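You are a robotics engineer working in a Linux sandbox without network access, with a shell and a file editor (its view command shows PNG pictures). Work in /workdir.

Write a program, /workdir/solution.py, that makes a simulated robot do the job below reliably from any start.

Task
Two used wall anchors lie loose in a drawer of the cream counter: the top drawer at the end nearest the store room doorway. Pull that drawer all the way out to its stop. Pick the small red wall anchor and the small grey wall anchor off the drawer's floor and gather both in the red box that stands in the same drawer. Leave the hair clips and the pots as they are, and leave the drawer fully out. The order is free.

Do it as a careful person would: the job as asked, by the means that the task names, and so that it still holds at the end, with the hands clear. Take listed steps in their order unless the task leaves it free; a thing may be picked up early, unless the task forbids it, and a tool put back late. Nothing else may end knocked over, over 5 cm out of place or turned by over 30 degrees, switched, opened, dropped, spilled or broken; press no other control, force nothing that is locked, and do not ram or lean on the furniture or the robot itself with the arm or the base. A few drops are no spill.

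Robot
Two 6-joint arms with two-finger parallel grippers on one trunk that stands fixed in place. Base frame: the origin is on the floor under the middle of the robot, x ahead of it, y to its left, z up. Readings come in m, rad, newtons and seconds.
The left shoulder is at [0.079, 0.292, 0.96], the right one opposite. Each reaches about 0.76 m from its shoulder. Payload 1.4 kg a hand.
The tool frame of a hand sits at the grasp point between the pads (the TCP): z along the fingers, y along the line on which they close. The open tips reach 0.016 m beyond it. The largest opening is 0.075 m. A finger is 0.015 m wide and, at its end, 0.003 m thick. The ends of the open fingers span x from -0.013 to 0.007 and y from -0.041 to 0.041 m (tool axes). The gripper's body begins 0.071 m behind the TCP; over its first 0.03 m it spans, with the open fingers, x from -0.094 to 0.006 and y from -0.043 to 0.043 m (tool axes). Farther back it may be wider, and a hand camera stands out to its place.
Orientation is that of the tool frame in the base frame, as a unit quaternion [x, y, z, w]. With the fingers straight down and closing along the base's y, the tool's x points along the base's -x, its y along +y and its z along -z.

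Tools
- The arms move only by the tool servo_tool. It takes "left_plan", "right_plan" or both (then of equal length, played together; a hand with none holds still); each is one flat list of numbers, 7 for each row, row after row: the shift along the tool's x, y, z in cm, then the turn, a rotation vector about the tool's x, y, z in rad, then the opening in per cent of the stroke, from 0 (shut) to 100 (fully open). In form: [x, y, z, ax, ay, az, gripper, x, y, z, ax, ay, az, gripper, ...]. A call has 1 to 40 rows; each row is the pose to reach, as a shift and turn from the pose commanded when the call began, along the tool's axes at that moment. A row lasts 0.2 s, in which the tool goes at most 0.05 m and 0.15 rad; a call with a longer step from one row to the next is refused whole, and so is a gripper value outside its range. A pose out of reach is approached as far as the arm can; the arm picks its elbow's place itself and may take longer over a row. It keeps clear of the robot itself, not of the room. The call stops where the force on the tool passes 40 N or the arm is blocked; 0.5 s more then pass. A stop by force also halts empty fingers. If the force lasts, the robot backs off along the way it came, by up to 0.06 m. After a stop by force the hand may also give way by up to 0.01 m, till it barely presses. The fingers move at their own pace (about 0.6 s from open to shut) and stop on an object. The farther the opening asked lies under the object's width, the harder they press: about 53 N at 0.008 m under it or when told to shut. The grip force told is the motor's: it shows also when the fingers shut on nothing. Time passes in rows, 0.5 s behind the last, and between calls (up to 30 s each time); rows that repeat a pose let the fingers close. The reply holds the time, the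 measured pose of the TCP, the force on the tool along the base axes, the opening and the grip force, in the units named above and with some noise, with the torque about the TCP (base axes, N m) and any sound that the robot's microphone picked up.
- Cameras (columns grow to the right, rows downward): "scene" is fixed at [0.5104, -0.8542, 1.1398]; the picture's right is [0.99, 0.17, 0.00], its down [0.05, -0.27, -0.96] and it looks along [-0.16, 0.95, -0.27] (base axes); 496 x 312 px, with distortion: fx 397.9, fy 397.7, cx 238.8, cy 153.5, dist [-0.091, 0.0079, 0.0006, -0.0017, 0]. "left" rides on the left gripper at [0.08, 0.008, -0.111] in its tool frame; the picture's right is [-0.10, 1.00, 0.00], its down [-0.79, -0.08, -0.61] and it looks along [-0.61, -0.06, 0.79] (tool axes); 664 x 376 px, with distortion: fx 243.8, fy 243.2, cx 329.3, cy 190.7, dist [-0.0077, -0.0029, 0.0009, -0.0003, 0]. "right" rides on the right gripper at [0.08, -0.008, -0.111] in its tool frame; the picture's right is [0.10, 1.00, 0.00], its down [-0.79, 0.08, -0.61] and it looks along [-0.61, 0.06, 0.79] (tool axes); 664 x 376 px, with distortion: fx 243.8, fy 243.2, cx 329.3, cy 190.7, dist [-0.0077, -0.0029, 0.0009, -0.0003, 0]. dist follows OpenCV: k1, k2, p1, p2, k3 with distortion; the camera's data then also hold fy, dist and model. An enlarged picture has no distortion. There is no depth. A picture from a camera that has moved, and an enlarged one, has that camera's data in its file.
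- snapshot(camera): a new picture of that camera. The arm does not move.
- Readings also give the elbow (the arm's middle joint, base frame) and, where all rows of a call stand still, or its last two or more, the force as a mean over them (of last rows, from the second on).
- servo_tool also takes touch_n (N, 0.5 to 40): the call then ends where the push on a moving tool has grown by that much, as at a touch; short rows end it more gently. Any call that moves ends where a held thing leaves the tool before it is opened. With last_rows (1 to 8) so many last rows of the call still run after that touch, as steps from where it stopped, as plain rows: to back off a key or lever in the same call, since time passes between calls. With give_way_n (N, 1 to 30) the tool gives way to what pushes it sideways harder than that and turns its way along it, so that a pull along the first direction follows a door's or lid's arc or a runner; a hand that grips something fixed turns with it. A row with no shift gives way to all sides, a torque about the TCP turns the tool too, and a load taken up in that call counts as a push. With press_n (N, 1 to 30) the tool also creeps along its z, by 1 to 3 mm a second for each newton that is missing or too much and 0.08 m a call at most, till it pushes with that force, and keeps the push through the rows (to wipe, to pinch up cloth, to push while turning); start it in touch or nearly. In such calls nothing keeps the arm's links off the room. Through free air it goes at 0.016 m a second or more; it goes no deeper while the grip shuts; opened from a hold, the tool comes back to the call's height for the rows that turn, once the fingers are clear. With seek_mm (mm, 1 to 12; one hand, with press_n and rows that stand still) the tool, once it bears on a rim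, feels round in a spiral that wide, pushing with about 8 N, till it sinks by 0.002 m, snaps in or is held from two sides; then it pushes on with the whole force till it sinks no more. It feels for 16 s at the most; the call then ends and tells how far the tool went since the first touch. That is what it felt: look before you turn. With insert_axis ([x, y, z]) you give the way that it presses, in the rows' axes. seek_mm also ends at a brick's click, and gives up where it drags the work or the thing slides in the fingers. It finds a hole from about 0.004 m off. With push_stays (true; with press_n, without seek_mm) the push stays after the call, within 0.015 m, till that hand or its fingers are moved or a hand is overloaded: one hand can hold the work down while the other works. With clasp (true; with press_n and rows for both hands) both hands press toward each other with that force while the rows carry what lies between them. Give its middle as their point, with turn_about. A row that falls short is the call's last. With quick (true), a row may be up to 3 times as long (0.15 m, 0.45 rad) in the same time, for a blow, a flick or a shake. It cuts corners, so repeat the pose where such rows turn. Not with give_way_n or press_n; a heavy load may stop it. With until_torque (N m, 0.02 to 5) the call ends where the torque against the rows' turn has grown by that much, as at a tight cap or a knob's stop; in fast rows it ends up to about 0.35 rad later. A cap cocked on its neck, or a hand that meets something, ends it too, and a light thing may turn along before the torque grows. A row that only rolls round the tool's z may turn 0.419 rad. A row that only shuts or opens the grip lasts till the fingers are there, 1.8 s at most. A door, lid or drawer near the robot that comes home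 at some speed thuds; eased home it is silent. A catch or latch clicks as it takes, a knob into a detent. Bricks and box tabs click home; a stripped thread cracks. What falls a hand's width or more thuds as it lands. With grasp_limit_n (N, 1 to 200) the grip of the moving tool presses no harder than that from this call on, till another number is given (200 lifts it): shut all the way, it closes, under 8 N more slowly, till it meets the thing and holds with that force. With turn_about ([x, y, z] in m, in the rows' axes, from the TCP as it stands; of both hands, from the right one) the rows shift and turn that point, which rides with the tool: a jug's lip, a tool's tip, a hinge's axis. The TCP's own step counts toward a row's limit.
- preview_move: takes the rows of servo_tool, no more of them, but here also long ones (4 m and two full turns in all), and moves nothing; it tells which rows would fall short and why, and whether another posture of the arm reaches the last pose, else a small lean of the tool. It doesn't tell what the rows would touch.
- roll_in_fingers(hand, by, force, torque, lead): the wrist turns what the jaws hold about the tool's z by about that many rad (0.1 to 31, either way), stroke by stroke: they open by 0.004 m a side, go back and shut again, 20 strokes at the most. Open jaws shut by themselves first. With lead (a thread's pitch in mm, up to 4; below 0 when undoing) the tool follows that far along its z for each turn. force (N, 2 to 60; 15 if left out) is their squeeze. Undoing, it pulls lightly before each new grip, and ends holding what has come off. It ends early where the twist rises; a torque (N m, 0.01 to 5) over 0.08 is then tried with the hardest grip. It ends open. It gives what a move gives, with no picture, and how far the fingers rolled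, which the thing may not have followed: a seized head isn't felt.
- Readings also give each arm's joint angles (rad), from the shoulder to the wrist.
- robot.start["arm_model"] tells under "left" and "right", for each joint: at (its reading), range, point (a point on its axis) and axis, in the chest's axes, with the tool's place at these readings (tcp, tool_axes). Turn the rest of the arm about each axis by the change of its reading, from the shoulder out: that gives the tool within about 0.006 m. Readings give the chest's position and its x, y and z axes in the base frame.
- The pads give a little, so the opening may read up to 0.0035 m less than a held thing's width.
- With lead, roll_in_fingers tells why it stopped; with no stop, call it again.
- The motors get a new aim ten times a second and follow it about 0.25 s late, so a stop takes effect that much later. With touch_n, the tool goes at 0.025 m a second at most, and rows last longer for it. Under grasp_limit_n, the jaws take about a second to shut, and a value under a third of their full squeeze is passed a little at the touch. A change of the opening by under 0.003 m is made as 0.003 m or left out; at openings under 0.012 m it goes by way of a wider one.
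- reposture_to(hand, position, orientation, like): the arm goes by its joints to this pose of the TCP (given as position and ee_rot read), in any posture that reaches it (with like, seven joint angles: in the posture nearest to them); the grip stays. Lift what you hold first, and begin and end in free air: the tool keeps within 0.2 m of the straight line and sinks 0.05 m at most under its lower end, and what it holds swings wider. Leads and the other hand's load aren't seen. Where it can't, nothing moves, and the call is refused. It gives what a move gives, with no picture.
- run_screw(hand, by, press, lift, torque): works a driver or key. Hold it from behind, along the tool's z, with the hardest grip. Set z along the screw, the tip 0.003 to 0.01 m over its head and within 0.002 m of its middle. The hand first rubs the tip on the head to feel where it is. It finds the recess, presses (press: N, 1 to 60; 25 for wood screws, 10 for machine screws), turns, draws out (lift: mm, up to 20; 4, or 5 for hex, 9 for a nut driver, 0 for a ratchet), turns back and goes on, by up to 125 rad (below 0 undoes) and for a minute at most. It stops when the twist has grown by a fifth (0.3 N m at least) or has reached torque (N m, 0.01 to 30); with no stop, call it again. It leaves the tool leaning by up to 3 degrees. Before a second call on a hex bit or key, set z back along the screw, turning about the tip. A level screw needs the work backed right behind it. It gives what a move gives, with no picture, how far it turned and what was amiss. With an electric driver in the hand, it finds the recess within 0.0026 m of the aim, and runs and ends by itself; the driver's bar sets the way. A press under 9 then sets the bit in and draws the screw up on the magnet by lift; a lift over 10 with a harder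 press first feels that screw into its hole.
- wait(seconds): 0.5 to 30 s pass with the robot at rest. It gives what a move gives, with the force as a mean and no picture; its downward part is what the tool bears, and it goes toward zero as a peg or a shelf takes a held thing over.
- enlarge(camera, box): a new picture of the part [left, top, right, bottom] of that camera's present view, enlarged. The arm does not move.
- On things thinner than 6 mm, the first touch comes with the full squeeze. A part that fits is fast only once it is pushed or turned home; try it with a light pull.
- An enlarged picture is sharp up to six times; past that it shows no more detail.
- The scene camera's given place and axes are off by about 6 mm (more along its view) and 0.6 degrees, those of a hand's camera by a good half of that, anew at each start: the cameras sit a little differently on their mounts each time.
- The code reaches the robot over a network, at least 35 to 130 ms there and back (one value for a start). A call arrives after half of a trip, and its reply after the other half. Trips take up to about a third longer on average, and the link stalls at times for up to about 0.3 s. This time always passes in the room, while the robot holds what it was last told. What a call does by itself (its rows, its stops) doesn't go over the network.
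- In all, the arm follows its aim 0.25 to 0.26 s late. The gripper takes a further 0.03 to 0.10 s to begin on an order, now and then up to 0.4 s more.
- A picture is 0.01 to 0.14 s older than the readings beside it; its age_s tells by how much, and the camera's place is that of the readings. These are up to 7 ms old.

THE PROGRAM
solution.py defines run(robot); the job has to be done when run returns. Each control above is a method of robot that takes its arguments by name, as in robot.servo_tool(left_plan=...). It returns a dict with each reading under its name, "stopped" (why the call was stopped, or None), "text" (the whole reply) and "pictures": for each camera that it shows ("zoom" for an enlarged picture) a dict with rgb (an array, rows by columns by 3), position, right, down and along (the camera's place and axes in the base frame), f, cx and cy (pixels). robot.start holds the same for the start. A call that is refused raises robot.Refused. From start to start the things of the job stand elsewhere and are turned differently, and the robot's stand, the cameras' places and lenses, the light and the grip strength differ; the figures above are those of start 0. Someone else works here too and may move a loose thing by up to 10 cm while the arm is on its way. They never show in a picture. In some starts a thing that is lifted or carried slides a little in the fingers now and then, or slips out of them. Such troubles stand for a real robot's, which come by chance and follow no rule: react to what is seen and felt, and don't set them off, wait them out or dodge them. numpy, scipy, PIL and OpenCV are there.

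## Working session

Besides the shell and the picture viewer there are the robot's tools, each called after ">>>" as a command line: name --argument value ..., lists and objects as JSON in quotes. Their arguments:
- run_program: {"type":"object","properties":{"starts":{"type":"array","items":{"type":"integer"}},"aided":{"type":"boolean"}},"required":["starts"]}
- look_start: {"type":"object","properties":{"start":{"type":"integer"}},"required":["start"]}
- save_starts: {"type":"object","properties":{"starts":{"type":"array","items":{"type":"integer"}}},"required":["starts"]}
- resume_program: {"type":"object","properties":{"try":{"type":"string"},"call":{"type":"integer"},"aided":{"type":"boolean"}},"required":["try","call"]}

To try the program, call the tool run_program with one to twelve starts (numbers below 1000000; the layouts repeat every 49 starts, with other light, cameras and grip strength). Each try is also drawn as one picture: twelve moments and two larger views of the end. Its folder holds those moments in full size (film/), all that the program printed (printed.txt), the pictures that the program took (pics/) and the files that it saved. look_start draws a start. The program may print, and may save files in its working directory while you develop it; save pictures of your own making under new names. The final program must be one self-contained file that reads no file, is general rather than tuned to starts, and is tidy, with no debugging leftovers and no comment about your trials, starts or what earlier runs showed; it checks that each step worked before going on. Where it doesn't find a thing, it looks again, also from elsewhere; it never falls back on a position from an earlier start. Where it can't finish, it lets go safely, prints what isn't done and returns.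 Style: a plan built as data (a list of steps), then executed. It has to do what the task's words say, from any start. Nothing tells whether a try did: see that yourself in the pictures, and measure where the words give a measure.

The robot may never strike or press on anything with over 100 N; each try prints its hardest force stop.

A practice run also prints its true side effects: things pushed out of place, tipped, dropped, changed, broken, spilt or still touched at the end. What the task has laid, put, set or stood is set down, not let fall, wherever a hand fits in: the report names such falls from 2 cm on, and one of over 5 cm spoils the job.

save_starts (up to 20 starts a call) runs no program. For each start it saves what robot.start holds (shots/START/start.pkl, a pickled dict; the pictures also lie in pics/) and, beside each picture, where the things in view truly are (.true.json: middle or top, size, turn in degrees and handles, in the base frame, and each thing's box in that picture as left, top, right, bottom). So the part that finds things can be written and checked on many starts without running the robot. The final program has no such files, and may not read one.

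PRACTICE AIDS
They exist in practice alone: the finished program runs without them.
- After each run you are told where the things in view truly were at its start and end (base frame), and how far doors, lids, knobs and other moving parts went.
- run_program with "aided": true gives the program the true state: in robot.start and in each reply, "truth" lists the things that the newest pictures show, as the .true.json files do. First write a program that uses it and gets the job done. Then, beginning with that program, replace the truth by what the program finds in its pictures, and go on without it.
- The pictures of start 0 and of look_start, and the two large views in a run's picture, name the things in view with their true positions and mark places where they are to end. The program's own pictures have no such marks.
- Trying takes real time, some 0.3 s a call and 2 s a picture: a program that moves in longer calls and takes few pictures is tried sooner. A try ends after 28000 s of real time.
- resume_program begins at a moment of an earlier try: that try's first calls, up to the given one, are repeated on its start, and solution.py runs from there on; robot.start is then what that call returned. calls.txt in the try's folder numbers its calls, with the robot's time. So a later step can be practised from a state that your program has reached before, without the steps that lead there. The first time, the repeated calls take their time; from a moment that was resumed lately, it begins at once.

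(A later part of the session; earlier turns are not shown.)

```bash
cd /workdir && cat src/b_see.py
```

```text
# ------------------------------------------------------------------------------- pictures and where they are from

class View:
    """An undistorted hand picture; `pose` is its camera's and `out` the drawer's, once they are fitted."""

    def __init__(self, hand, picture):
        self.hand = hand
        self.lens = np.array([[picture["f"], 0, picture["cx"]],
                              [0, picture.get("fy", picture["f"]), picture["cy"]], [0, 0, 1]])
        self.rgb = cv2.undistort(picture["rgb"], self.lens, np.array(picture.get("dist", np.zeros(5))))
        axes = Rotation.from_matrix(np.transpose([picture["right"], picture["down"], picture["along"]]))
        self.told = frame(picture["position"], axes.as_matrix())
        level = np.log(self.rgb.astype(np.float32) + 12)
        self.tones = np.dstack([level.mean(2), level[..., 0] - level[..., 2], level[..., 0] - level[..., 1]])
        self.blocked = self.pose = self.out = None

    def pixels(self, points, camera=None):
        local = carried(inv(self.pose if camera is None else camera), points)
        return local[..., :2] / np.maximum(local[..., 2:], 1e-3) * self.lens.diagonal()[:2] + self.lens[:2, 2]

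    def mask_hand(self, mount, opening):
        self.blocked = np.ones(self.rgb.shape[:2], np.uint8)
        self.blocked[5:-5, 5:-5] = 0
        for part in finger_points(opening, 1), finger_points(opening, -1), body_points(opening):
            hull = cv2.convexHull(self.pixels(part, mount).round().astype(np.int32))
            cv2.fillConvexPoly(self.blocked, hull, 1)
            cv2.polylines(self.blocked, [hull], True, 1, 7)

    def in_sight(self, pixels):
        return lookup(self.blocked, pixels) == 0


def lookup(image, pixels):
    """The image at the nearest pixels; places beyond its border read as the border."""
    whole = np.clip(pixels + 0.5, 0, [image.shape[1] - 1, image.shape[0] - 1]).astype(int)
    return image[whole[..., 1], whole[..., 0]]


def sample(image, pixels):
    """The image between its pixels, at a two-dimensional array of places."""
    return cv2.remap(image, np.clip(pixels, -1e4, 1e4).astype(np.float32), None, cv2.INTER_LINEAR,
                     borderMode=cv2.BORDER_REPLICATE)


def fit_mount(view, mount, opening):
    """Where the camera truly sits on the hand, from the outline of the open fingers."""
    z = np.arange(0.011, -0.03, -0.002)
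    inner = np.c_[np.interp(z, [-0.03, 0, 0.011], [-0.0365, -0.0156, -0.0065]), np.full_like(z, opening / 2), z]
    outer = np.c_[np.full_like(z, FINGER_FRONT), opening / 2 + np.interp(z, FINGER_Z, FINGER_THICK), z]
    points, normals = [], []
    for side, (edge, outward) in product((1, -1), ((inner, -1), (outer, 1))):
        points.append(edge * [1, side, 1])
        normal = unit(np.gradient(view.pixels(points[-1], mount), axis=0))[:, ::-1] * [1, -1]
        normals.append(normal * np.sign(normal[:, :1]) * side * outward)
    points, normals = np.concatenate(points), np.concatenate(normals)
    shade = cv2.GaussianBlur(np.sqrt(view.rgb.max(2).astype(np.float32)), (0, 0), 1.2)
    slope = np.dstack(np.gradient(shade)[::-1])
    for span, count in (0.011, 23), (0.001, 9):
        tries = shifted(mount, grid(*[np.linspace(-span, span, count)] * 3))
        mount = tries[np.tanh(dot(sample(slope, view.pixels(points, tries)), normals) / 2).sum(1).argmax()]
    return mount


class Lines:
    """The straight lines of a picture, most of which run along the counter's axes."""

    def __init__(self, view):
        grey = cv2.cvtColor(view.rgb, cv2.COLOR_RGB2GRAY)
        found = cv2.createLineSegmentDetector(cv2.LSD_REFINE_STD, 0.8, 0.6, 1.0).detect(grey)[0]
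        ends = np.zeros((0, 2, 2)) if found is None else found.reshape(-1, 2, 2).astype(float)
        self.ends = ends[(norm(ends[:, 0] - ends[:, 1]) > 12) & view.in_sight(ends.mean(1))]
        self.length = norm(self.ends[:, 0] - self.ends[:, 1])
        rays = unit(np.concatenate([self.ends, np.ones((len(self.ends), 2, 1))], 2) @ inv(view.lens).T)
        self.normal, self.middle = unit(np.cross(rays[:, 0], rays[:, 1])), unit(rays.sum(1))
        self.shape = grey.shape

    def skew(self, camera):
        """The angle between each line and each of the counter's axes."""
        axes = np.swapaxes(camera[..., :3, :3], -1, -2)
        return np.abs(self.normal @ axes) / np.sqrt(np.maximum(1 - (self.middle @ axes) ** 2, 0.01))

    def agreement(self, camera):
        return np.exp(-0.5 * (self.skew(camera).min(-1) / 0.025) ** 2) @ self.length

    def nearness(self, camera):
        """For each of the counter's axes, how near each pixel is to a line along it."""
        maps = []
        for along in (self.skew(camera) < 0.03 + 1.5 / self.length[:, None]).T:
            canvas = np.ones(self.shape, np.uint8)
            cv2.polylines(canvas, list(self.ends[along].round().astype(np.int32)), False, 0)
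            maps.append(np.exp(-0.5 * (cv2.distanceTransform(canvas, cv2.DIST_L2, 3) / 3.5) ** 2))
        return maps


Fit = namedtuple("Fit", "step information found expected surprise")


class EdgeFit:
    """Fits a picture to the counter's edges. A step is seven numbers: the camera's shift and turn from where it is
    expected, and the drawer's shift; `spread` is their covariance beforehand."""

    def __init__(self, view, lines, camera, out, spread):
        self.view, self.lines, self.camera, self.out, self.spread = view, lines, camera, out, spread
        self.shut = out < 0.02
        self.kinds, self.starts, self.ends = counter_edges(out, self.shut)
        _, starts, ends = counter_edges(out + 1, self.shut)
        self.slides = starts - self.starts, ends - self.ends
        self.random = np.random.default_rng(0)

    def places(self, edge, part, step):
        share = part[:, None]
        slide = self.slides[0][edge] * (1 - share) + self.slides[1][edge] * share
        return self.starts[edge] * (1 - share) + self.ends[edge] * share + slide * step[..., 6, None, None]

    def pixels(self, edge, part, step):
        return self.view.pixels(self.places(edge, part, step), self.camera @ nudge(step))

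    def unhidden(self, edge, part, step):
        blocks = furniture(self.out + step[6])[:1 if self.shut else None]
        return ~hidden((self.camera @ nudge(step))[:3, 3], self.places(edge, part, step), blocks)

    def search_turn(self):
        """The step after which the picture's lines run along the counter's axes, and the spread that is left."""
        spread = self.spread[3:6, 3:6]
        whiten = inv(np.linalg.cholesky(spread))
        tries = self.random.multivariate_normal(np.zeros(3), 1.5 * spread, 4000)
        merit = self.lines.agreement(self.camera @ pose(turn=tries)) - 10 * norm(tries @ whiten.T) ** 2
        turn = least_squares(
            lambda w: np.r_[self.lines.skew(self.camera @ pose(turn=w)).min(-1) * self.lines.length, 0.4 * whiten @ w],
            tries[merit.argmax()], loss="cauchy", f_scale=0.4).x
        gain = self.spread[:, 3:6] @ inv(spread + 0.004**2 * np.eye(3))
        return gain @ turn, self.spread - gain @ self.spread[3:6]

    def search_place(self, step, spread):
        """The few most likely steps around this one after which the counter's edges lie on the picture's lines."""
        counts = np.ceil(norm(self.ends - self.starts) / np.where(self.kinds == "bar", 0.012, 0.03)).astype(int)
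        edge = np.repeat(np.arange(len(counts)), counts)
        part = np.concatenate([(np.arange(n) + 0.5) / n for n in counts])
        keep = self.unhidden(edge, part, step)
        edge, part = edge[keep], part[keep]
        axis = np.abs(self.ends - self.starts).argmax(1)[edge]
        nearness = np.dstack(self.lines.nearness(self.camera @ nudge(step))) - 0.2
        nearness[self.view.blocked > 0] = 0
        weight = inv(spread)

        def merit(steps):
            near = lookup(nearness, self.pixels(edge, part, steps))[:, np.arange(len(edge)), axis]
            return near.sum(1) - 0.5 * dot((steps - step) @ weight, steps - step)

        batches = 30 if np.trace(spread) > 0.05**2 else 3
        tries = self.random.multivariate_normal(step, 1.5 * spread, (batches, 1000))
        best = tries.reshape(-1, 7)[np.argsort(np.concatenate([merit(batch) for batch in tries]))[-4 * batches:]]
        for size in 0.012, 0.006, 0.003:
            jitter = self.random.multivariate_normal(np.zeros(7), inv(weight + np.eye(7) / size**2), (len(best), 60))
            best = np.array([tries[merit(tries).argmax()] for tries in best[:, None] + jitter * (np.arange(60) > 0)[:, None]])
        chosen = []
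        for candidate in best[np.argsort(-merit(best))]:
            if all(norm(candidate - other) > 0.008 for other in chosen):
                chosen.append(candidate)
        return chosen[:3]

    def stations(self, step):
        """Places on the edges in sight, about ten pixels apart."""
        shape = len(self.kinds), 300
        edge, part = np.repeat(np.arange(shape[0]), shape[1]), np.tile(np.linspace(0, 1, shape[1]), shape[0])
        pixels = self.pixels(edge, part, step)
        seen = (self.view.in_sight(pixels) & self.unhidden(edge, part, step)).reshape(shape)
        run = np.cumsum(norm(np.diff(pixels.reshape(*shape, 2), axis=1)) * seen[:, 1:] * seen[:, :-1], axis=1)
        chosen = np.pad(np.diff((run + 6) // 10) > 0, ((0, 0), (2, 0))).ravel()
        return edge[chosen], part[chosen]

    def measure(self, edge, part, step, window):
        """Where each edge crosses the normal through its station, and how plain it is there."""
        kind, at = self.kinds[edge], self.pixels(edge, part, step)
        along = unit(self.pixels(edge, part + 1e-3, step) - at)
        normal = along[:, ::-1] * [-1, 1]
        depth = carried(inv(self.camera @ nudge(step)), self.places(edge, part, step))[:, 2]
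        radius = (kind == "bar") * HANDLE_RADIUS * self.view.lens[0, 0] / np.maximum(depth, 0.05)
        reach = int(window + radius.max() + 4)
        offsets = np.arange(-reach, reach + 0.1, 0.5)
        across = at[:, None] + offsets[:, None] * normal[:, None]
        profile = np.mean([sample(self.view.tones, across + k * along[:, None]) for k in range(-4, 5, 2)], 0)
        slope = 2 * gaussian_filter1d(profile, 1.6, axis=1, order=1)
        response = np.select([kind[:, None] == k for k in ("gap", "wood", "soft")],
                             [12 * gaussian_filter1d(profile[..., 0], 2, axis=1, order=2), 2 * np.abs(slope[..., 1]),
                              np.abs(slope[..., 0])], norm(slope * [1, 1.5, 1.5]))
        for k in np.flatnonzero(radius):
            response[k] = np.sqrt(np.interp(offsets + radius[k], offsets, response[k])
                                  * np.interp(offsets - radius[k], offsets, response[k]))
        left, middle, right, offsets = response[:, :-2], response[:, 1:-1], response[:, 2:], offsets[1:-1]
        peaks = middle * (middle >= left) * (middle >= right) * self.view.in_sight(across[:, 1:-1])
        peaks *= np.exp(-(offsets / window) ** 2) * (np.abs(offsets) <= window)
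        best = np.arange(len(edge)), peaks.argmax(1)
        offset = offsets[best[1]] + 0.25 * (left - right)[best] / np.minimum((left - 2 * middle + right)[best], -1e-9)
        plain = (peaks[best] > 0.012) * np.clip(middle[best] / 0.05, 0, 1) / (1 + np.isin(kind, ("soft", "bar")))
        return at + np.clip(offset, -window, window)[:, None] * normal, normal, plain

    def refine(self, step):
        prior, probes = inv(self.spread), np.r_[[np.zeros(7)], 1e-5 * np.eye(7)]
        for window in 7, 5, 4, 3:
            edge, part = self.stations(step)
            if len(edge) < 10:
                return Fit(step, None, 0, 0, 0)
            target, normal, plain = self.measure(edge, part, step, window)
            for _ in range(4):
                misses = dot(self.pixels(edge, part, step + probes) - target, normal)
                miss, slope = misses[0], (misses[1:] - misses[0]) / 1e-5
                weight = (plain / 0.8) ** 2 / (1 + (miss / max(0.7, window / 4)) ** 2)
                information = slope * weight @ slope.T
                step = step - np.linalg.solve(information + prior, slope @ (weight * miss) + prior @ step)
        return Fit(step, information, int(((plain > 0) & (np.abs(miss) < 1)).sum()), len(edge), step @ prior @ step)

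    def fits(self):
        steps = self.search_place(*self.search_turn())
        if np.trace(self.spread) < 0.05**2:
            steps += [np.zeros(7)] + self.search_place(np.zeros(7), self.spread)
        return [self.refine(step) for step in steps]


class Estimate:
    """A Kalman filter over the counter's place (x, y, turn), the drawer's travel and, for each arm, the offsets of
    its joints and the shift and turn of its base."""

    OUT = 3
    OFFSETS = {"left": slice(4, 10), "right": slice(16, 22)}
    BASE = {"left": slice(10, 16), "right": slice(22, 28)}
    PICTURE_NOISE = np.diag([0.0007] * 3 + [0.002] * 3 + [0.0005]) ** 2

    def __init__(self):
        self.state = np.r_[0.6, np.zeros(27)]
        self.spread = np.diag([0.12, 0.18, 0.2, 0.0003] + ([0.05] * 6 + [0.007] * 3 + [0.012] * 3) * 2) ** 2
        self.mount, self.seen_at, self.located = {}, {}, False

    @property
    def out(self):
        return self.state[self.OUT]

    def set_out(self, out, doubt):
        self.state[self.OUT] = out
        self.spread[self.OUT] = self.spread[:, self.OUT] = 0
        self.spread[self.OUT, self.OUT] = doubt**2

    def robot_frame(self, state=None):
        x, y, turn = (self.state if state is None else state)[:3]
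        return inv(pose((x, y, 0), (0, 0, turn)))

    def arm_frame(self, hand, state=None):
        state = self.state if state is None else state
        return self.robot_frame(state) @ pose(arm_base(hand)) @ nudge(state[self.BASE[hand]]) @ pose(-arm_base(hand))

    def tool(self, hand, q, state=None):
        """Where the tool truly is when the joints read q."""
        state = self.state if state is None else state
        return self.arm_frame(hand, state) @ arm_chain(hand, q + state[self.OFFSETS[hand]])[0]

    def joints(self, hand, tool):
        """What the joints read when the tool truly has this pose, and how much room they have left there."""
        true = arm_joints(hand, inv(self.arm_frame(hand)) @ tool)
        read = true - self.state[self.OFFSETS[hand]]
        return read, np.minimum(joint_room(true), joint_room(read))

    def linearised(self, hand, q, state):
        states = state + np.r_[[np.zeros(len(state))], 1e-5 * np.eye(len(state))]
        cameras = np.array([self.tool(hand, q, s) for s in states]) @ self.mount[hand]
        return cameras[0], np.c_[between(cameras[0], cameras[1:]) / 1e-5, np.arange(len(state)) == self.OUT].T

    def doubt(self, hand):
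        """How far the camera may be from where its last picture was taken to be."""
        slope = self.linearised(hand, self.seen_at[hand], self.state)[1][:3]
        return np.sqrt(np.trace(slope @ self.spread @ slope.T))

    def drift(self, hand, q):
        """The offsets change with the posture."""
        index = np.arange(len(self.state))[self.OFFSETS[hand]]
        self.spread[index, index] += 0.002**2 + 0.008**2 * np.abs(q - self.seen_at.get(hand, q))
        self.seen_at[hand] = q

    def likely_turns(self, view, lines):
        """The ways the counter may face, from the directions of the picture's lines."""
        tilt = np.arange(-0.15, 0.16, 0.025)
        tries = grid(np.arange(-np.pi / 4, np.pi / 4, 0.025), tilt, tilt)
        cameras = frame(np.zeros(3), Rotation.from_euler("ZYX", tries).as_matrix()) @ view.told
        turns = np.pi / 2 * np.arange(-1, 2) - tries[lines.agreement(cameras).argmax(), 0]
        return turns[np.abs(turns) < 1.3]

    def take(self, view, q):
        """Fits the view and learns from it; tells whether it fitted. At first the counter is sought all over."""
        self.drift(view.hand, q)
        view.pose, view.out = self.tool(view.hand, q) @ self.mount[view.hand], self.out
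        lines, fits = Lines(view), []
        for turn in [self.state[2]] if self.located else self.likely_turns(view, lines):
            state = np.r_[self.state[:2], turn, self.state[3:]]
            camera, slope = self.linearised(view.hand, q, state)
            fitter = EdgeFit(view, lines, camera, self.out, slope @ self.spread @ slope.T + self.PICTURE_NOISE)
            fits += [(fit, camera, state) for fit in fitter.fits()]
        fit, camera, state = max(fits, key=lambda f: 1.5 * f[0].found - 0.5 * f[0].expected - 2 * f[0].surprise)
        view.fit, view.fitter = fit, EdgeFit(view, lines, camera, self.out, fitter.spread)  # DEV
        least, share = (30, 0.5) if self.located else (100, 0.8)
        if fit.found < max(least, share * fit.expected) or fit.surprise > 50:
            return False
        view.pose, view.out = camera @ nudge(fit.step), self.out + fit.step[6]
        noise, self.state, self.located = inv(fit.information + np.eye(7)) + self.PICTURE_NOISE, state, True
        for _ in range(4):
            camera, slope = self.linearised(view.hand, q, self.state)
            gain = self.spread @ slope.T @ inv(slope @ self.spread @ slope.T + noise)
            miss = np.r_[between(camera, view.pose), view.out - self.out]
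            self.state = state + gain @ (miss + slope @ (self.state - state))
        self.spread -= gain @ slope @ self.spread
        self.spread = (self.spread + self.spread.T) / 2
        return True
```

```bash
cd /workdir && cat src/c_find.py src/d_move.py
```

```text
# ---------------------------------------------------------------------------------------- what lies in the drawer
# These places are in the drawer's frame, which is the counter's moved out with the drawer.

ANCHOR_LENGTH, ANCHOR_RADIUS = 0.038, 0.0043
BOX_HALF, BOX_CORNER, BOX_RIM, BOX_FLOOR = np.array([0.05, 0.04]), 0.011, FLOOR + 0.045, FLOOR + 0.003
POT_RADIUS, POT_RING, POT_TOP = 0.036, 0.0295, FLOOR + 0.04
CELL = 0.001
MAP_X, MAP_Y = np.arange(INNER_FRONT - 0.01, 0.55, CELL), np.arange(-INNER_SIDE - 0.01, INNER_SIDE + 0.01, CELL)
MAP = grid(MAP_X, MAP_Y).reshape(len(MAP_X), len(MAP_Y), 2)
INSIDE = np.clip(MAP, [INNER_FRONT + 0.004, 0.004 - INNER_SIDE], [INNER_BACK - 0.004, INNER_SIDE - 0.004])
LYING = FLOOR + ANCHOR_RADIUS
COLOURS = "red", "grey"

Anchor = namedtuple("Anchor", "centre angle sightings")
Patch = namedtuple("Patch", "centre angle length misfit")


def cells(places):
    """The map's column and row of places."""
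    return ((places[..., :2] - MAP[0, 0]) / CELL)[..., ::-1]


def at_height(places, z):
    return np.concatenate([places, np.full_like(places[..., :1], z)], -1)


def grown(mask, radius):
    disc = cv2.getStructuringElement(cv2.MORPH_ELLIPSE, (2 * radius + 1,) * 2)
    return cv2.dilate(mask.astype(np.uint8), disc) > 0


def box_frame(box):
    return pose((box[0], box[1], 0), (0, 0, box[2]))


def box_outline(box):
    """Points round the box's rim and round its foot."""
    corners = np.repeat([[1, 1], [-1, 1], [-1, -1], [1, -1]], 3, 0) * (BOX_HALF - BOX_CORNER)
    rim = corners + BOX_CORNER * heading(np.pi / 4 * (2 * np.arange(4)[:, None] + np.arange(3)).ravel())[:, :2]
    return carried(box_frame(box), np.r_[at_height(rim, BOX_RIM), at_height(rim, FLOOR)])


def pot_outline(pot):
    rim = pot + POT_RADIUS * heading(np.arange(16) * np.pi / 8)[:, :2]
    return np.r_[at_height(rim, POT_TOP), at_height(rim, FLOOR)]


def anchor_points(anchor):
    along = np.linspace(-1, 1, 7)[:, None] * (ANCHOR_LENGTH / 2 - ANCHOR_RADIUS)
    return at_height(anchor.centre, LYING) + along * heading(anchor.angle)


class FloorMap:
    """A view as seen from straight above, at the height of a lying anchor; `odd` is how it differs from the wood."""

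    def __init__(self, view):
        self.eye = view.pose[:3, 3] + [view.out, 0, 0]
        pixels = view.pixels(at_height(MAP - [view.out, 0], LYING))
        self.seen = view.in_sight(pixels) & ~hidden(self.eye, at_height(INSIDE, LYING), furniture(view.out) + [view.out, 0, 0])
        self.tones = cv2.GaussianBlur(sample(view.tones, pixels), (0, 0), 0.8)
        hue = np.abs(self.tones[..., 2] - 0.12) < 0.2
        usual = np.median(self.tones[self.seen & hue], 0) if (self.seen & hue).any() else np.zeros(3)
        wood = self.seen & (np.abs(self.tones[..., 2] - usual[2]) < 0.22)
        rough = np.where(wood[..., None], self.tones - usual, 0)
        smooth = cv2.medianBlur(np.clip(128 + rough * [50, 200, 200], 0, 255).astype(np.uint8), 41)
        self.odd = self.tones - usual - (smooth - 128.0) / [50, 200, 200]
        light, warm, ruddy = np.moveaxis(self.odd, -1, 0)
        self.red = self.seen & (ruddy > 0.3) & (ruddy > 0.65 * warm)
        self.bare = (np.abs(ruddy) < 0.14) & (-0.11 < warm) & (warm < 0.35)
        self.strange = (np.abs(ruddy) > 0.2) | (warm < -0.15) | (light < -0.8)

    def cast(self, points):
        """Where points of the drawer show in this map."""
        return self.eye + (points - self.eye) * (LYING - self.eye[2]) / (points[..., 2:] - self.eye[2])

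    def silhouette(self, outline):
        mask = np.zeros(self.seen.shape, np.uint8)
        cv2.fillConvexPoly(mask, cv2.convexHull((16 * cells(self.cast(outline))).round().astype(np.int32)), 1, shift=4)
        return mask > 0

    def find_box(self, known):
        """The place and turn of the box whose silhouette covers the large red patch, if enough of it is in sight;
        else the known box, unless it is seen to be gone."""
        if known is not None:
            shown = self.silhouette(box_outline(known)) & self.seen
            known = None if shown.sum() > 1500 and self.red[shown].mean() < 0.55 else known
        patch = ~grown(~self.red, 9)
        if patch.sum() < 800:
            return known
        bare = self.seen & (np.abs(self.odd[..., 2]) < 0.2) & ~((self.odd[..., 1] < -0.1) & grown(self.red, 8))
        worth = self.red.astype(np.float32) - bare

        def merit(box):
            return worth[self.silhouette(box_outline(box))].sum()

        def climb(box, sizes):
            best = merit(box)
            for size in sizes:
                steps = size * np.r_[np.eye(3), -np.eye(3)] * [1, 1, 20]
                while True:
                    merits = [merit(box + step) for step in steps]
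                    if max(merits) <= best:
                        break
                    box, best = box + steps[np.argmax(merits)], max(merits)
            return box

        middle = MAP[patch].mean(0)
        middle += (self.eye[:2] - middle) * (BOX_RIM - FLOOR) / 2 / (self.eye[2] - LYING)
        box = max((climb(np.r_[middle, turn], (0.008, 0.004, 0.002)) for turn in np.arange(6) * np.pi / 6), key=merit)
        box = climb(box, (0.001, 0.0005))
        covered = self.silhouette(box_outline(box))
        shown = (covered & self.seen).sum()
        rim_shown = lookup(self.seen, cells(self.cast(box_outline(box)[:12]))).mean()
        return box if shown > 0.55 * covered.sum() and rim_shown > 0.5 and merit(box) > 0.65 * shown else known

    def find_pots(self, known):
        """The middles of the black lids with their white rings; a known one stays unless it is seen to be gone."""
        scale = (self.eye[2] - LYING) / (self.eye[2] - POT_TOP)
        span = np.arange(-70, 71) * CELL / scale
        radius, seen = np.hypot(*np.meshgrid(span, span)), self.seen[..., None].astype(np.float32)

        def round_about(inner, outer):
            ring = (inner <= radius) & (radius < outer)
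            sums = cv2.filter2D(np.dstack([self.tones[..., :2] * seen, seen]), -1, ring / ring.sum(),
                                borderType=cv2.BORDER_CONSTANT)
            return np.moveaxis(sums[..., :2] / np.maximum(sums[..., 2:], 0.01), -1, 0), sums[..., 2]

        (white, _), shown = round_about(POT_RING - 0.001, POT_RING + 0.001)
        black = np.maximum(*(round_about(POT_RING + by - 0.001, POT_RING + by + 0.001)[0][0] for by in (-0.004, 0.004)))
        neutral = round_about(POT_RADIUS + 0.001, POT_RADIUS + 0.006)[0][1] - round_about(0, POT_RING)[0][1]
        places = cells(self.cast(at_height(np.reshape(known, (-1, 2)), POT_TOP)))
        pots = [pot for pot, at in zip(known, places) if lookup((shown < 0.7) | grown(neutral > 0.1, 10), at)]
        merit = (white - black + neutral) * shown * ((white - black > 0.25) & (neutral > 0.15) & (shown > 0.5))
        while merit.max() > 0.2:
            best = np.unravel_index(merit.argmax(), merit.shape)
            self.debug2.append((merit[best], (white - black)[best], neutral[best], shown[best]))  # DEV
            merit[norm(MAP - MAP[best]) < 1.7 * POT_RADIUS * scale] = 0
            pot = self.eye[:2] + (MAP[best] - self.eye[:2]) / scale
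            pots = [other for other in pots if norm(other - pot) > 1.5 * POT_RADIUS] + [pot]
        return pots

    def strength(self, colour):
        """How much each place looks like an anchor of this colour; nothing where it does not."""
        _, warm, ruddy = np.moveaxis(self.odd, -1, 0)
        if colour == "red":
            return ruddy * (self.red & (warm > 0.35 * ruddy))
        return -warm * (warm < -0.11) * ~grown(self.seen & ((ruddy > 0.2) | (ruddy < -0.28)), 2)

    def patches(self, colour, free):
        """The patches of this colour on the floor that is free to see, with how ill each fits an anchor."""
        strength = self.strength(colour) * free
        count, labels, stats, _ = cv2.connectedComponentsWithStats((strength > 0).astype(np.uint8))
        patches = []
        for k in 1 + np.flatnonzero(stats[1:, cv2.CC_STAT_AREA] > 120):
            patch = labels == k
            patch &= strength > 0.4 * np.percentile(strength[patch], 90)
            axes = np.linalg.eigh(np.cov(MAP[patch].T))[1][:, ::-1]
            along, across = (MAP[patch] @ axes).T
            ends = np.percentile(along, [0.5, 99.5])
            length, width = np.ptp(ends) + CELL, 3.7 * across.std()
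            centre = axes @ [ends.mean(), across.mean()]
            slant = np.abs((centre - self.eye[:2]) @ axes) / (self.eye[2] - LYING)

            def strips(lengthwise, crosswise):
                return np.array([cells(centre + side * grid(lengthwise, crosswise) @ axes.T) for side in (1, -1)])

            beyond = strips(length / 2 + np.arange(0.004, 0.0075, CELL), [-CELL, 0, CELL])
            beside = strips(np.linspace(-0.3, 0.3, 7) * length, [width / 2 + 0.003])
            tone = np.median(self.odd[patch], 0)
            taper = abs(np.log((along > ends.mean()).sum() / max((along < ends.mean()).sum(), 1) + 1e-6))
            misfit = max(abs(length - ANCHOR_LENGTH - 0.002) / 0.008,
                         abs(width - 2 * ANCHOR_RADIUS * np.hypot(1, slant[1])) / 0.004,
                         (1 - patch.sum() * CELL**2 / (length * width)) / 0.4, taper / 0.45,
                         (1 - lookup(free, beyond).mean(1).min()) / 0.3,
                         (1 - lookup(self.bare, beyond).mean(1).min()) / 0.6,
                         (1 - lookup(self.bare & free, beside).mean(1).max()) / 0.35,
                         norm(slant) / 2.2, abs(tone[0] + 0.42) / 0.55 if colour == "grey" else 0)
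            self.debug.append((colour, centre, length, width, misfit, tone, slant, taper, patch.sum() * CELL**2 / (length * width), lookup(free, beyond).mean(1), lookup(self.bare, beyond).mean(1), lookup(self.bare & free, beside).mean(1)))  # DEV
            patches.append(Patch(centre, np.arctan2(axes[1, 0], axes[0, 0]), length, misfit))
        return sorted(patches, key=lambda patch: patch.misfit)

    def find_anchor(self, colour, free, known):
        """The anchor of this colour; the known one stays unless it is seen again, or seen to be gone or a clip."""
        patches = self.patches(colour, free)
        if known is not None:
            near = [patch for patch in patches if norm(patch.centre - known.centre) < 0.018]
            points = cells(anchor_points(known))
            shown = lookup(~grown(~free, 3), points)
            gone = shown.sum() >= 4 and not lookup(grown(self.strength(colour) > 0, 4), points)[shown].any()
            if near and near[0].misfit < 1:
                return Anchor(*near[0][:2], known.sightings + 1)
            if not gone and not any(0.052 < patch.length < 0.062 for patch in near):
                return known
        return Anchor(*patches[0][:2], 1) if patches and patches[0].misfit < 1 else None


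class Contents:
    """What the pictures have shown in the drawer so far."""

    def __init__(self):
        self.box, self.pots, self.anchors, self.boxed = None, [], dict.fromkeys(COLOURS), {}
        self.clutter = np.zeros(MAP.shape[:2], bool)
        self.unseen = np.ones(MAP.shape[:2], bool)

    def update(self, view):
        floor = FloorMap(view)
        view.floor, floor.debug, floor.debug2 = floor, [], []  # DEV
        self.box, self.pots = floor.find_box(self.box), floor.find_pots(self.pots)
        tall = grown(~grown(~floor.red, 11), 12)
        for outline in self.outlines():
            tall |= grown(floor.silhouette(outline), 2)
        free = floor.seen & ~tall
        floor.free = free  # DEV
        self.clutter[free] = floor.strange[free]
        self.unseen &= grown(~free, 12)
        self.anchors = {colour: floor.find_anchor(colour, free, known) for colour, known in self.anchors.items()}

    def outlines(self):
        return [pot_outline(pot) for pot in self.pots] + ([] if self.box is None else [box_outline(self.box)])

    def distance(self, spare=None):
        """A function that tells how far points are from the things in the drawer, but for the anchor to spare."""
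        low = self.clutter & (INSIDE == MAP).all(-1)
        low = grown(~grown(~low, 1), 1)
        if spare is not None:
            low &= norm(MAP[:, :, None] - anchor_points(spare)[:, :2]).min(-1) > 0.011
        if self.box is not None:
            low &= norm(MAP - self.box[:2]) > BOX_HALF[0]
            for points in self.boxed.values():
                low |= norm(MAP[:, :, None] - carried(box_frame(self.box), points)[:, :2]).min(-1) < ANCHOR_RADIUS
        apart = cv2.distanceTransform((~low).astype(np.uint8), cv2.DIST_L2, 3) * CELL

        def measure(points):
            def upright(beside, top):
                above = points[..., 2] - top
                return np.hypot(np.maximum(beside, 0), np.maximum(above, 0)) + np.minimum(np.maximum(beside, above), 0)

            gaps = [upright(lookup(apart, cells(points)) + 0.001, LYING + ANCHOR_RADIUS) + 0.001]
            gaps += [upright(norm(points[..., :2] - pot) - POT_RADIUS, POT_TOP) for pot in self.pots]
            if self.box is not None:
                over = np.abs(carried(inv(box_frame(self.box)), points)[..., :2]) - BOX_HALF + BOX_CORNER
                outside = norm(np.maximum(over, 0)) + np.minimum(over.max(-1), 0) - BOX_CORNER
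                gaps.append(upright(np.abs(outside + 0.002) - 0.002, BOX_RIM))
            return np.min(gaps, 0)

        return measure


# ------------------------------------------------------------------------------------------- moving and looking

NOTHING = np.zeros((0, 3))


class Hands:
    """Moves the hands to true poses, round what is known to be in the way, and takes their pictures."""

    def __init__(self, robot):
        self.robot, self.estimate, self.contents = robot, Estimate(), Contents()
        self.reply = robot.wait(seconds=0.5)
        self.aim = {hand: self.reading(hand) for hand in SIDE}
        self.opening = {hand: STROKE for hand in SIDE}
        self.load = dict.fromkeys(SIDE, NOTHING)
        self.told_mount, self.last_view, self.parked = {}, {}, set()

    def reading(self, hand):
        return frame(self.reply[hand + "_position"], Rotation.from_quat(self.reply[hand + "_ee_rot"]).as_matrix())

    def width(self, hand):
        return self.reply[hand + "_grip_width"]

    def tool(self, hand):
        """Where the hand truly is."""
        return self.estimate.tool(hand, arm_joints(hand, self.reading(hand)))

    def aimed(self, hand):
        """Where the hand would truly be if it had reached its command."""
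        return self.estimate.tool(hand, arm_joints(hand, self.aim[hand]))

    def look(self, hand):
        """Takes a picture and learns from it; tells whether it fitted the counter."""
        view = View(hand, self.robot.snapshot(camera=hand)["pictures"][hand])
        if hand not in self.told_mount:
            self.told_mount[hand] = inv(self.reading(hand)) @ view.told
            self.estimate.mount[hand] = fit_mount(view, self.told_mount[hand], self.width(hand))
        view.mask_hand(self.estimate.mount[hand], self.width(hand))
        fitted = self.estimate.take(view, arm_joints(hand, view.told @ inv(self.told_mount[hand])))
        view.fitted = fitted  # DEV
        trusted = fitted or self.estimate.doubt(hand) < 0.004
        if trusted and view.out > 0.15:
            self.contents.update(view)
        self.last_view[hand] = view
        return fitted

    def play(self, hand, legs, speed=0.15, opening=None, **options):
        """Runs the joint paths one after the other; tells why the robot stopped, if it did."""
        self.opening[hand] = self.opening[hand] if opening is None else opening
        self.parked.discard(hand)
        poses = []
        for leg in legs:
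            tools = arm_chain(hand, leg)[0]
            steps = between(tools[:-1], tools[1:])
            rows = np.r_[0, np.cumsum(np.maximum(norm(steps[:, :3]) / (0.2 * speed), norm(steps[:, 3:]) / 0.11) + 1e-6)]
            marks = np.linspace(0, rows[-1], int(np.ceil(rows[-1])) + 1)[1:]
            poses += list(arm_chain(hand, np.transpose([np.interp(marks, rows, joint) for joint in leg.T]))[0])
            poses.append(poses[-1])
        for first in range(0, len(poses), 40):
            batch = np.array(poses[first:first + 40])
            rows = np.c_[between(self.aim[hand], batch) * [100, 100, 100, 1, 1, 1],
                         np.full(len(batch), 100 * self.opening[hand] / STROKE)]
            self.reply = self.robot.servo_tool(**{hand + "_plan": rows.ravel().tolist()}, **options)
            if self.reply["stopped"]:
                way = np.concatenate([line(a, b) for a, b in zip([self.aim[hand], *batch], batch)])
                self.aim[hand] = way[norm(between(way, self.reading(hand)) * [1, 1, 1, 0.2, 0.2, 0.2]).argmin()]
                return self.reply["stopped"]
            self.aim[hand] = batch[-1]
        return None

    def slide(self, hand, *goals, **options):
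        """Goes straight from pose to pose."""
        way = (self.aimed(hand),) + goals
        return self.play(hand, [self.estimate.joints(hand, line(a, b))[0] for a, b in zip(way, way[1:])], **options)

    def grip(self, hand, opening):
        self.slide(hand, self.aimed(hand), opening=opening)
        return self.width(hand)

    def settle(self, hand, goal, tolerance, speed=0.06, **options):
        """Goes straight to a pose and then makes up for the arm's friction and sag."""
        lead, stops = np.zeros(3), 0
        for _ in range(4):
            stopped = self.slide(hand, shifted(goal, lead), speed=speed, **options)
            stops += bool(stopped)
            miss = goal[:3, 3] - self.tool(hand)[:3, 3]
            if norm(miss) < tolerance or stops > 1:
                break
            lead = lead if stopped else np.clip(lead + miss, -0.015, 0.015)
        if norm(miss) > tolerance + 0.008:
            raise Trouble(f"something holds up the {hand} hand")

    def back_off(self, hand, *shifts):
        """Leaves a contact by these shifts; in free air the command and the hand are then taken to agree again."""
        here = self.tool(hand)
        self.slide(hand, *[shifted(here, by) for by in np.cumsum(shifts, 0)], speed=0.1)
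        if self.astray(hand):
            self.aim[hand] = self.reading(hand)

    def astray(self, hand):
        miss = between(self.aim[hand], self.reading(hand))
        return norm(miss[:3]) > 0.015 or norm(miss[3:]) > 0.035

    def clearance(self, hand, q, opening, blocks, things=None):
        """The least gap to the blocks, the robot's own beam and the things in the drawer, at each row of joints."""
        estimate = self.estimate
        true = q + estimate.state[estimate.OFFSETS[hand]]
        centres, radii = arm_balls(hand, true, opening)
        tool = arm_chain(hand, true)[0]
        centres = np.concatenate([centres, carried(tool, self.load[hand])], -2)
        radii = np.r_[radii, np.full(len(self.load[hand]), ANCHOR_RADIUS)] + 0.025 * norm(centres - tool[..., None, :3, 3])
        places = carried(estimate.arm_frame(hand), centres)
        gaps = np.minimum(block_distance(places, blocks), block_distance(centres, BEAM[None]) - 0.008)
        if things is not None:
            gaps = np.minimum(gaps, things(places + [estimate.out, 0, 0]))
        return (gaps - radii).min(-1)

    def blocks(self, floor=True):
        solid = furniture(self.estimate.out)
        return np.r_[surroundings(self.estimate.out), solid if floor else solid[:-1]]

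    def route(self, hand, goal, opening):
        """The shortest clear way: draw back from here, swing by the joints, and go straight in at the goal."""
        blocks, things = self.blocks(), self.contents.distance()

        def escapes(end):
            ways = [np.zeros(3)] + [length * way for length in (0.03, 0.07, 0.12, 0.18, 0.25) for way in (
                UP, -end[:3, 2], unit(UP + [-1, 0, 0]), unit(UP + [0.5, 0, 0]))]
            for way in ways:
                q, room = self.estimate.joints(hand, line(end, shifted(end, way), 8))
                if room.min() >= min(0.03, room[0] - 0.005):
                    yield q, norm(way), self.clearance(hand, q, opening, blocks, things)

        leaving, arriving = list(escapes(self.aimed(hand))), list(escapes(goal))
        wanted = min(0.02, leaving[0][2][0] - 0.002, arriving[0][2][0] - 0.002)
        best, best_gap = None, min(wanted, 0.004) - 1e-6
        for (out, up, out_gaps), (into, down, in_gaps) in sorted(product(leaving, arriving), key=lambda p: p[0][1] + p[1][1]):
            gap = min(out_gaps.min(), in_gaps.min())
            if gap > best_gap:
                swing = np.linspace(out[-1], into[-1], 8 + int(20 * np.abs(out[-1] - into[-1]).max()))
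                gaps = self.clearance(hand, swing, opening, blocks, things)
                far = np.minimum(np.arange(len(swing)) + 30 * up, np.arange(len(swing))[::-1] + 30 * down)
                gap = min(gap, (gaps - np.minimum(0.003 * far, max(0, 0.012 - wanted))).min())
                if gap > best_gap:
                    best, best_gap = [out] * int(up > 0) + [swing] + [into[::-1]] * int(down > 0), gap
                    if gap >= wanted:
                        break
        if best is None:
            raise Trouble(f"no clear way for the {hand} hand")
        return best

    def travel(self, hand, goal, opening=None, speed=0.17):
        opening = self.opening[hand] if opening is None else opening
        for _ in range(3):
            legs = self.route(hand, goal, max(opening, self.width(hand)))
            stopped = self.play(hand, legs, speed, opening)
            if stopped:
                raise Trouble(f"the {hand} hand was stopped: {stopped}")
            if not self.astray(hand):
                return
            self.aim[hand] = self.reading(hand)
        raise Trouble(f"the {hand} hand does not reach its goal")

    def is_above(self, hand, goal, height, beside, turned):
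        miss = self.tool(hand)[:3, 3] - goal[:3, 3]
        return miss[2] < height + 0.015 and norm(miss[:2]) < beside and norm(between(goal, self.tool(hand))[3:]) < turned

    def park(self, hand):
        """Puts the hand beside its shoulder, clear of the counter and of the other arm's work."""
        if hand not in self.parked:
            tries = grid([0.2, 0.26, 0.14], [0.42, 0.36, 0.5])
            goals = self.estimate.robot_frame() @ frame(
                np.c_[tries * [1, SIDE[hand]], np.full(len(tries), 1.03)], hand_axes([20 * SIDE[hand], 5, 0]))
            q, room = self.estimate.joints(hand, goals)
            gaps = np.minimum(self.clearance(hand, q, STROKE, self.blocks()), 0.05)
            self.travel(hand, goals[(gaps - (room < 0.05)).argmax()], speed=0.2)
            self.parked.add(hand)

    def use(self, hand):
        self.park("left" if hand == "right" else "right")

    def cheapest(self, hand, poses, cost, gaps, wanted, least):
        """The index and cost of the best of the poses, a row of each holding one way; `gaps` tells how clear they are."""
        q, room = self.estimate.joints(hand, poses)
        room = room.min(1)
        cost = cost + 30 * np.maximum(0.2 - room, 0) ** 2 + np.where(room < 0.04, np.inf, 0)
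        order, best = np.argsort(cost), (None, np.inf)
        for first in range(0, len(order), 120):
            batch = order[first:first + 120]
            batch = batch[cost[batch] < best[1]]
            if not len(batch):
                break
            gap = gaps(q[batch]).min(1)
            total = cost[batch] + 3 * np.maximum(1 - gap / wanted, 0) ** 2 + np.where(gap < least, np.inf, 0)
            if total.min() < best[1]:
                best = batch[total.argmin()], total.min()
        return best

    def swing_cost(self, hand, poses):
        """Favours the hand at work, and poses near the one that it has."""
        turn = np.abs(self.estimate.joints(hand, poses)[0] - arm_joints(hand, self.aim[hand])).max(-1)
        return 0.15 * np.minimum(turn, 0.3) / 0.3 + 0.05 * turn + 0.2 * (hand in self.parked)
```

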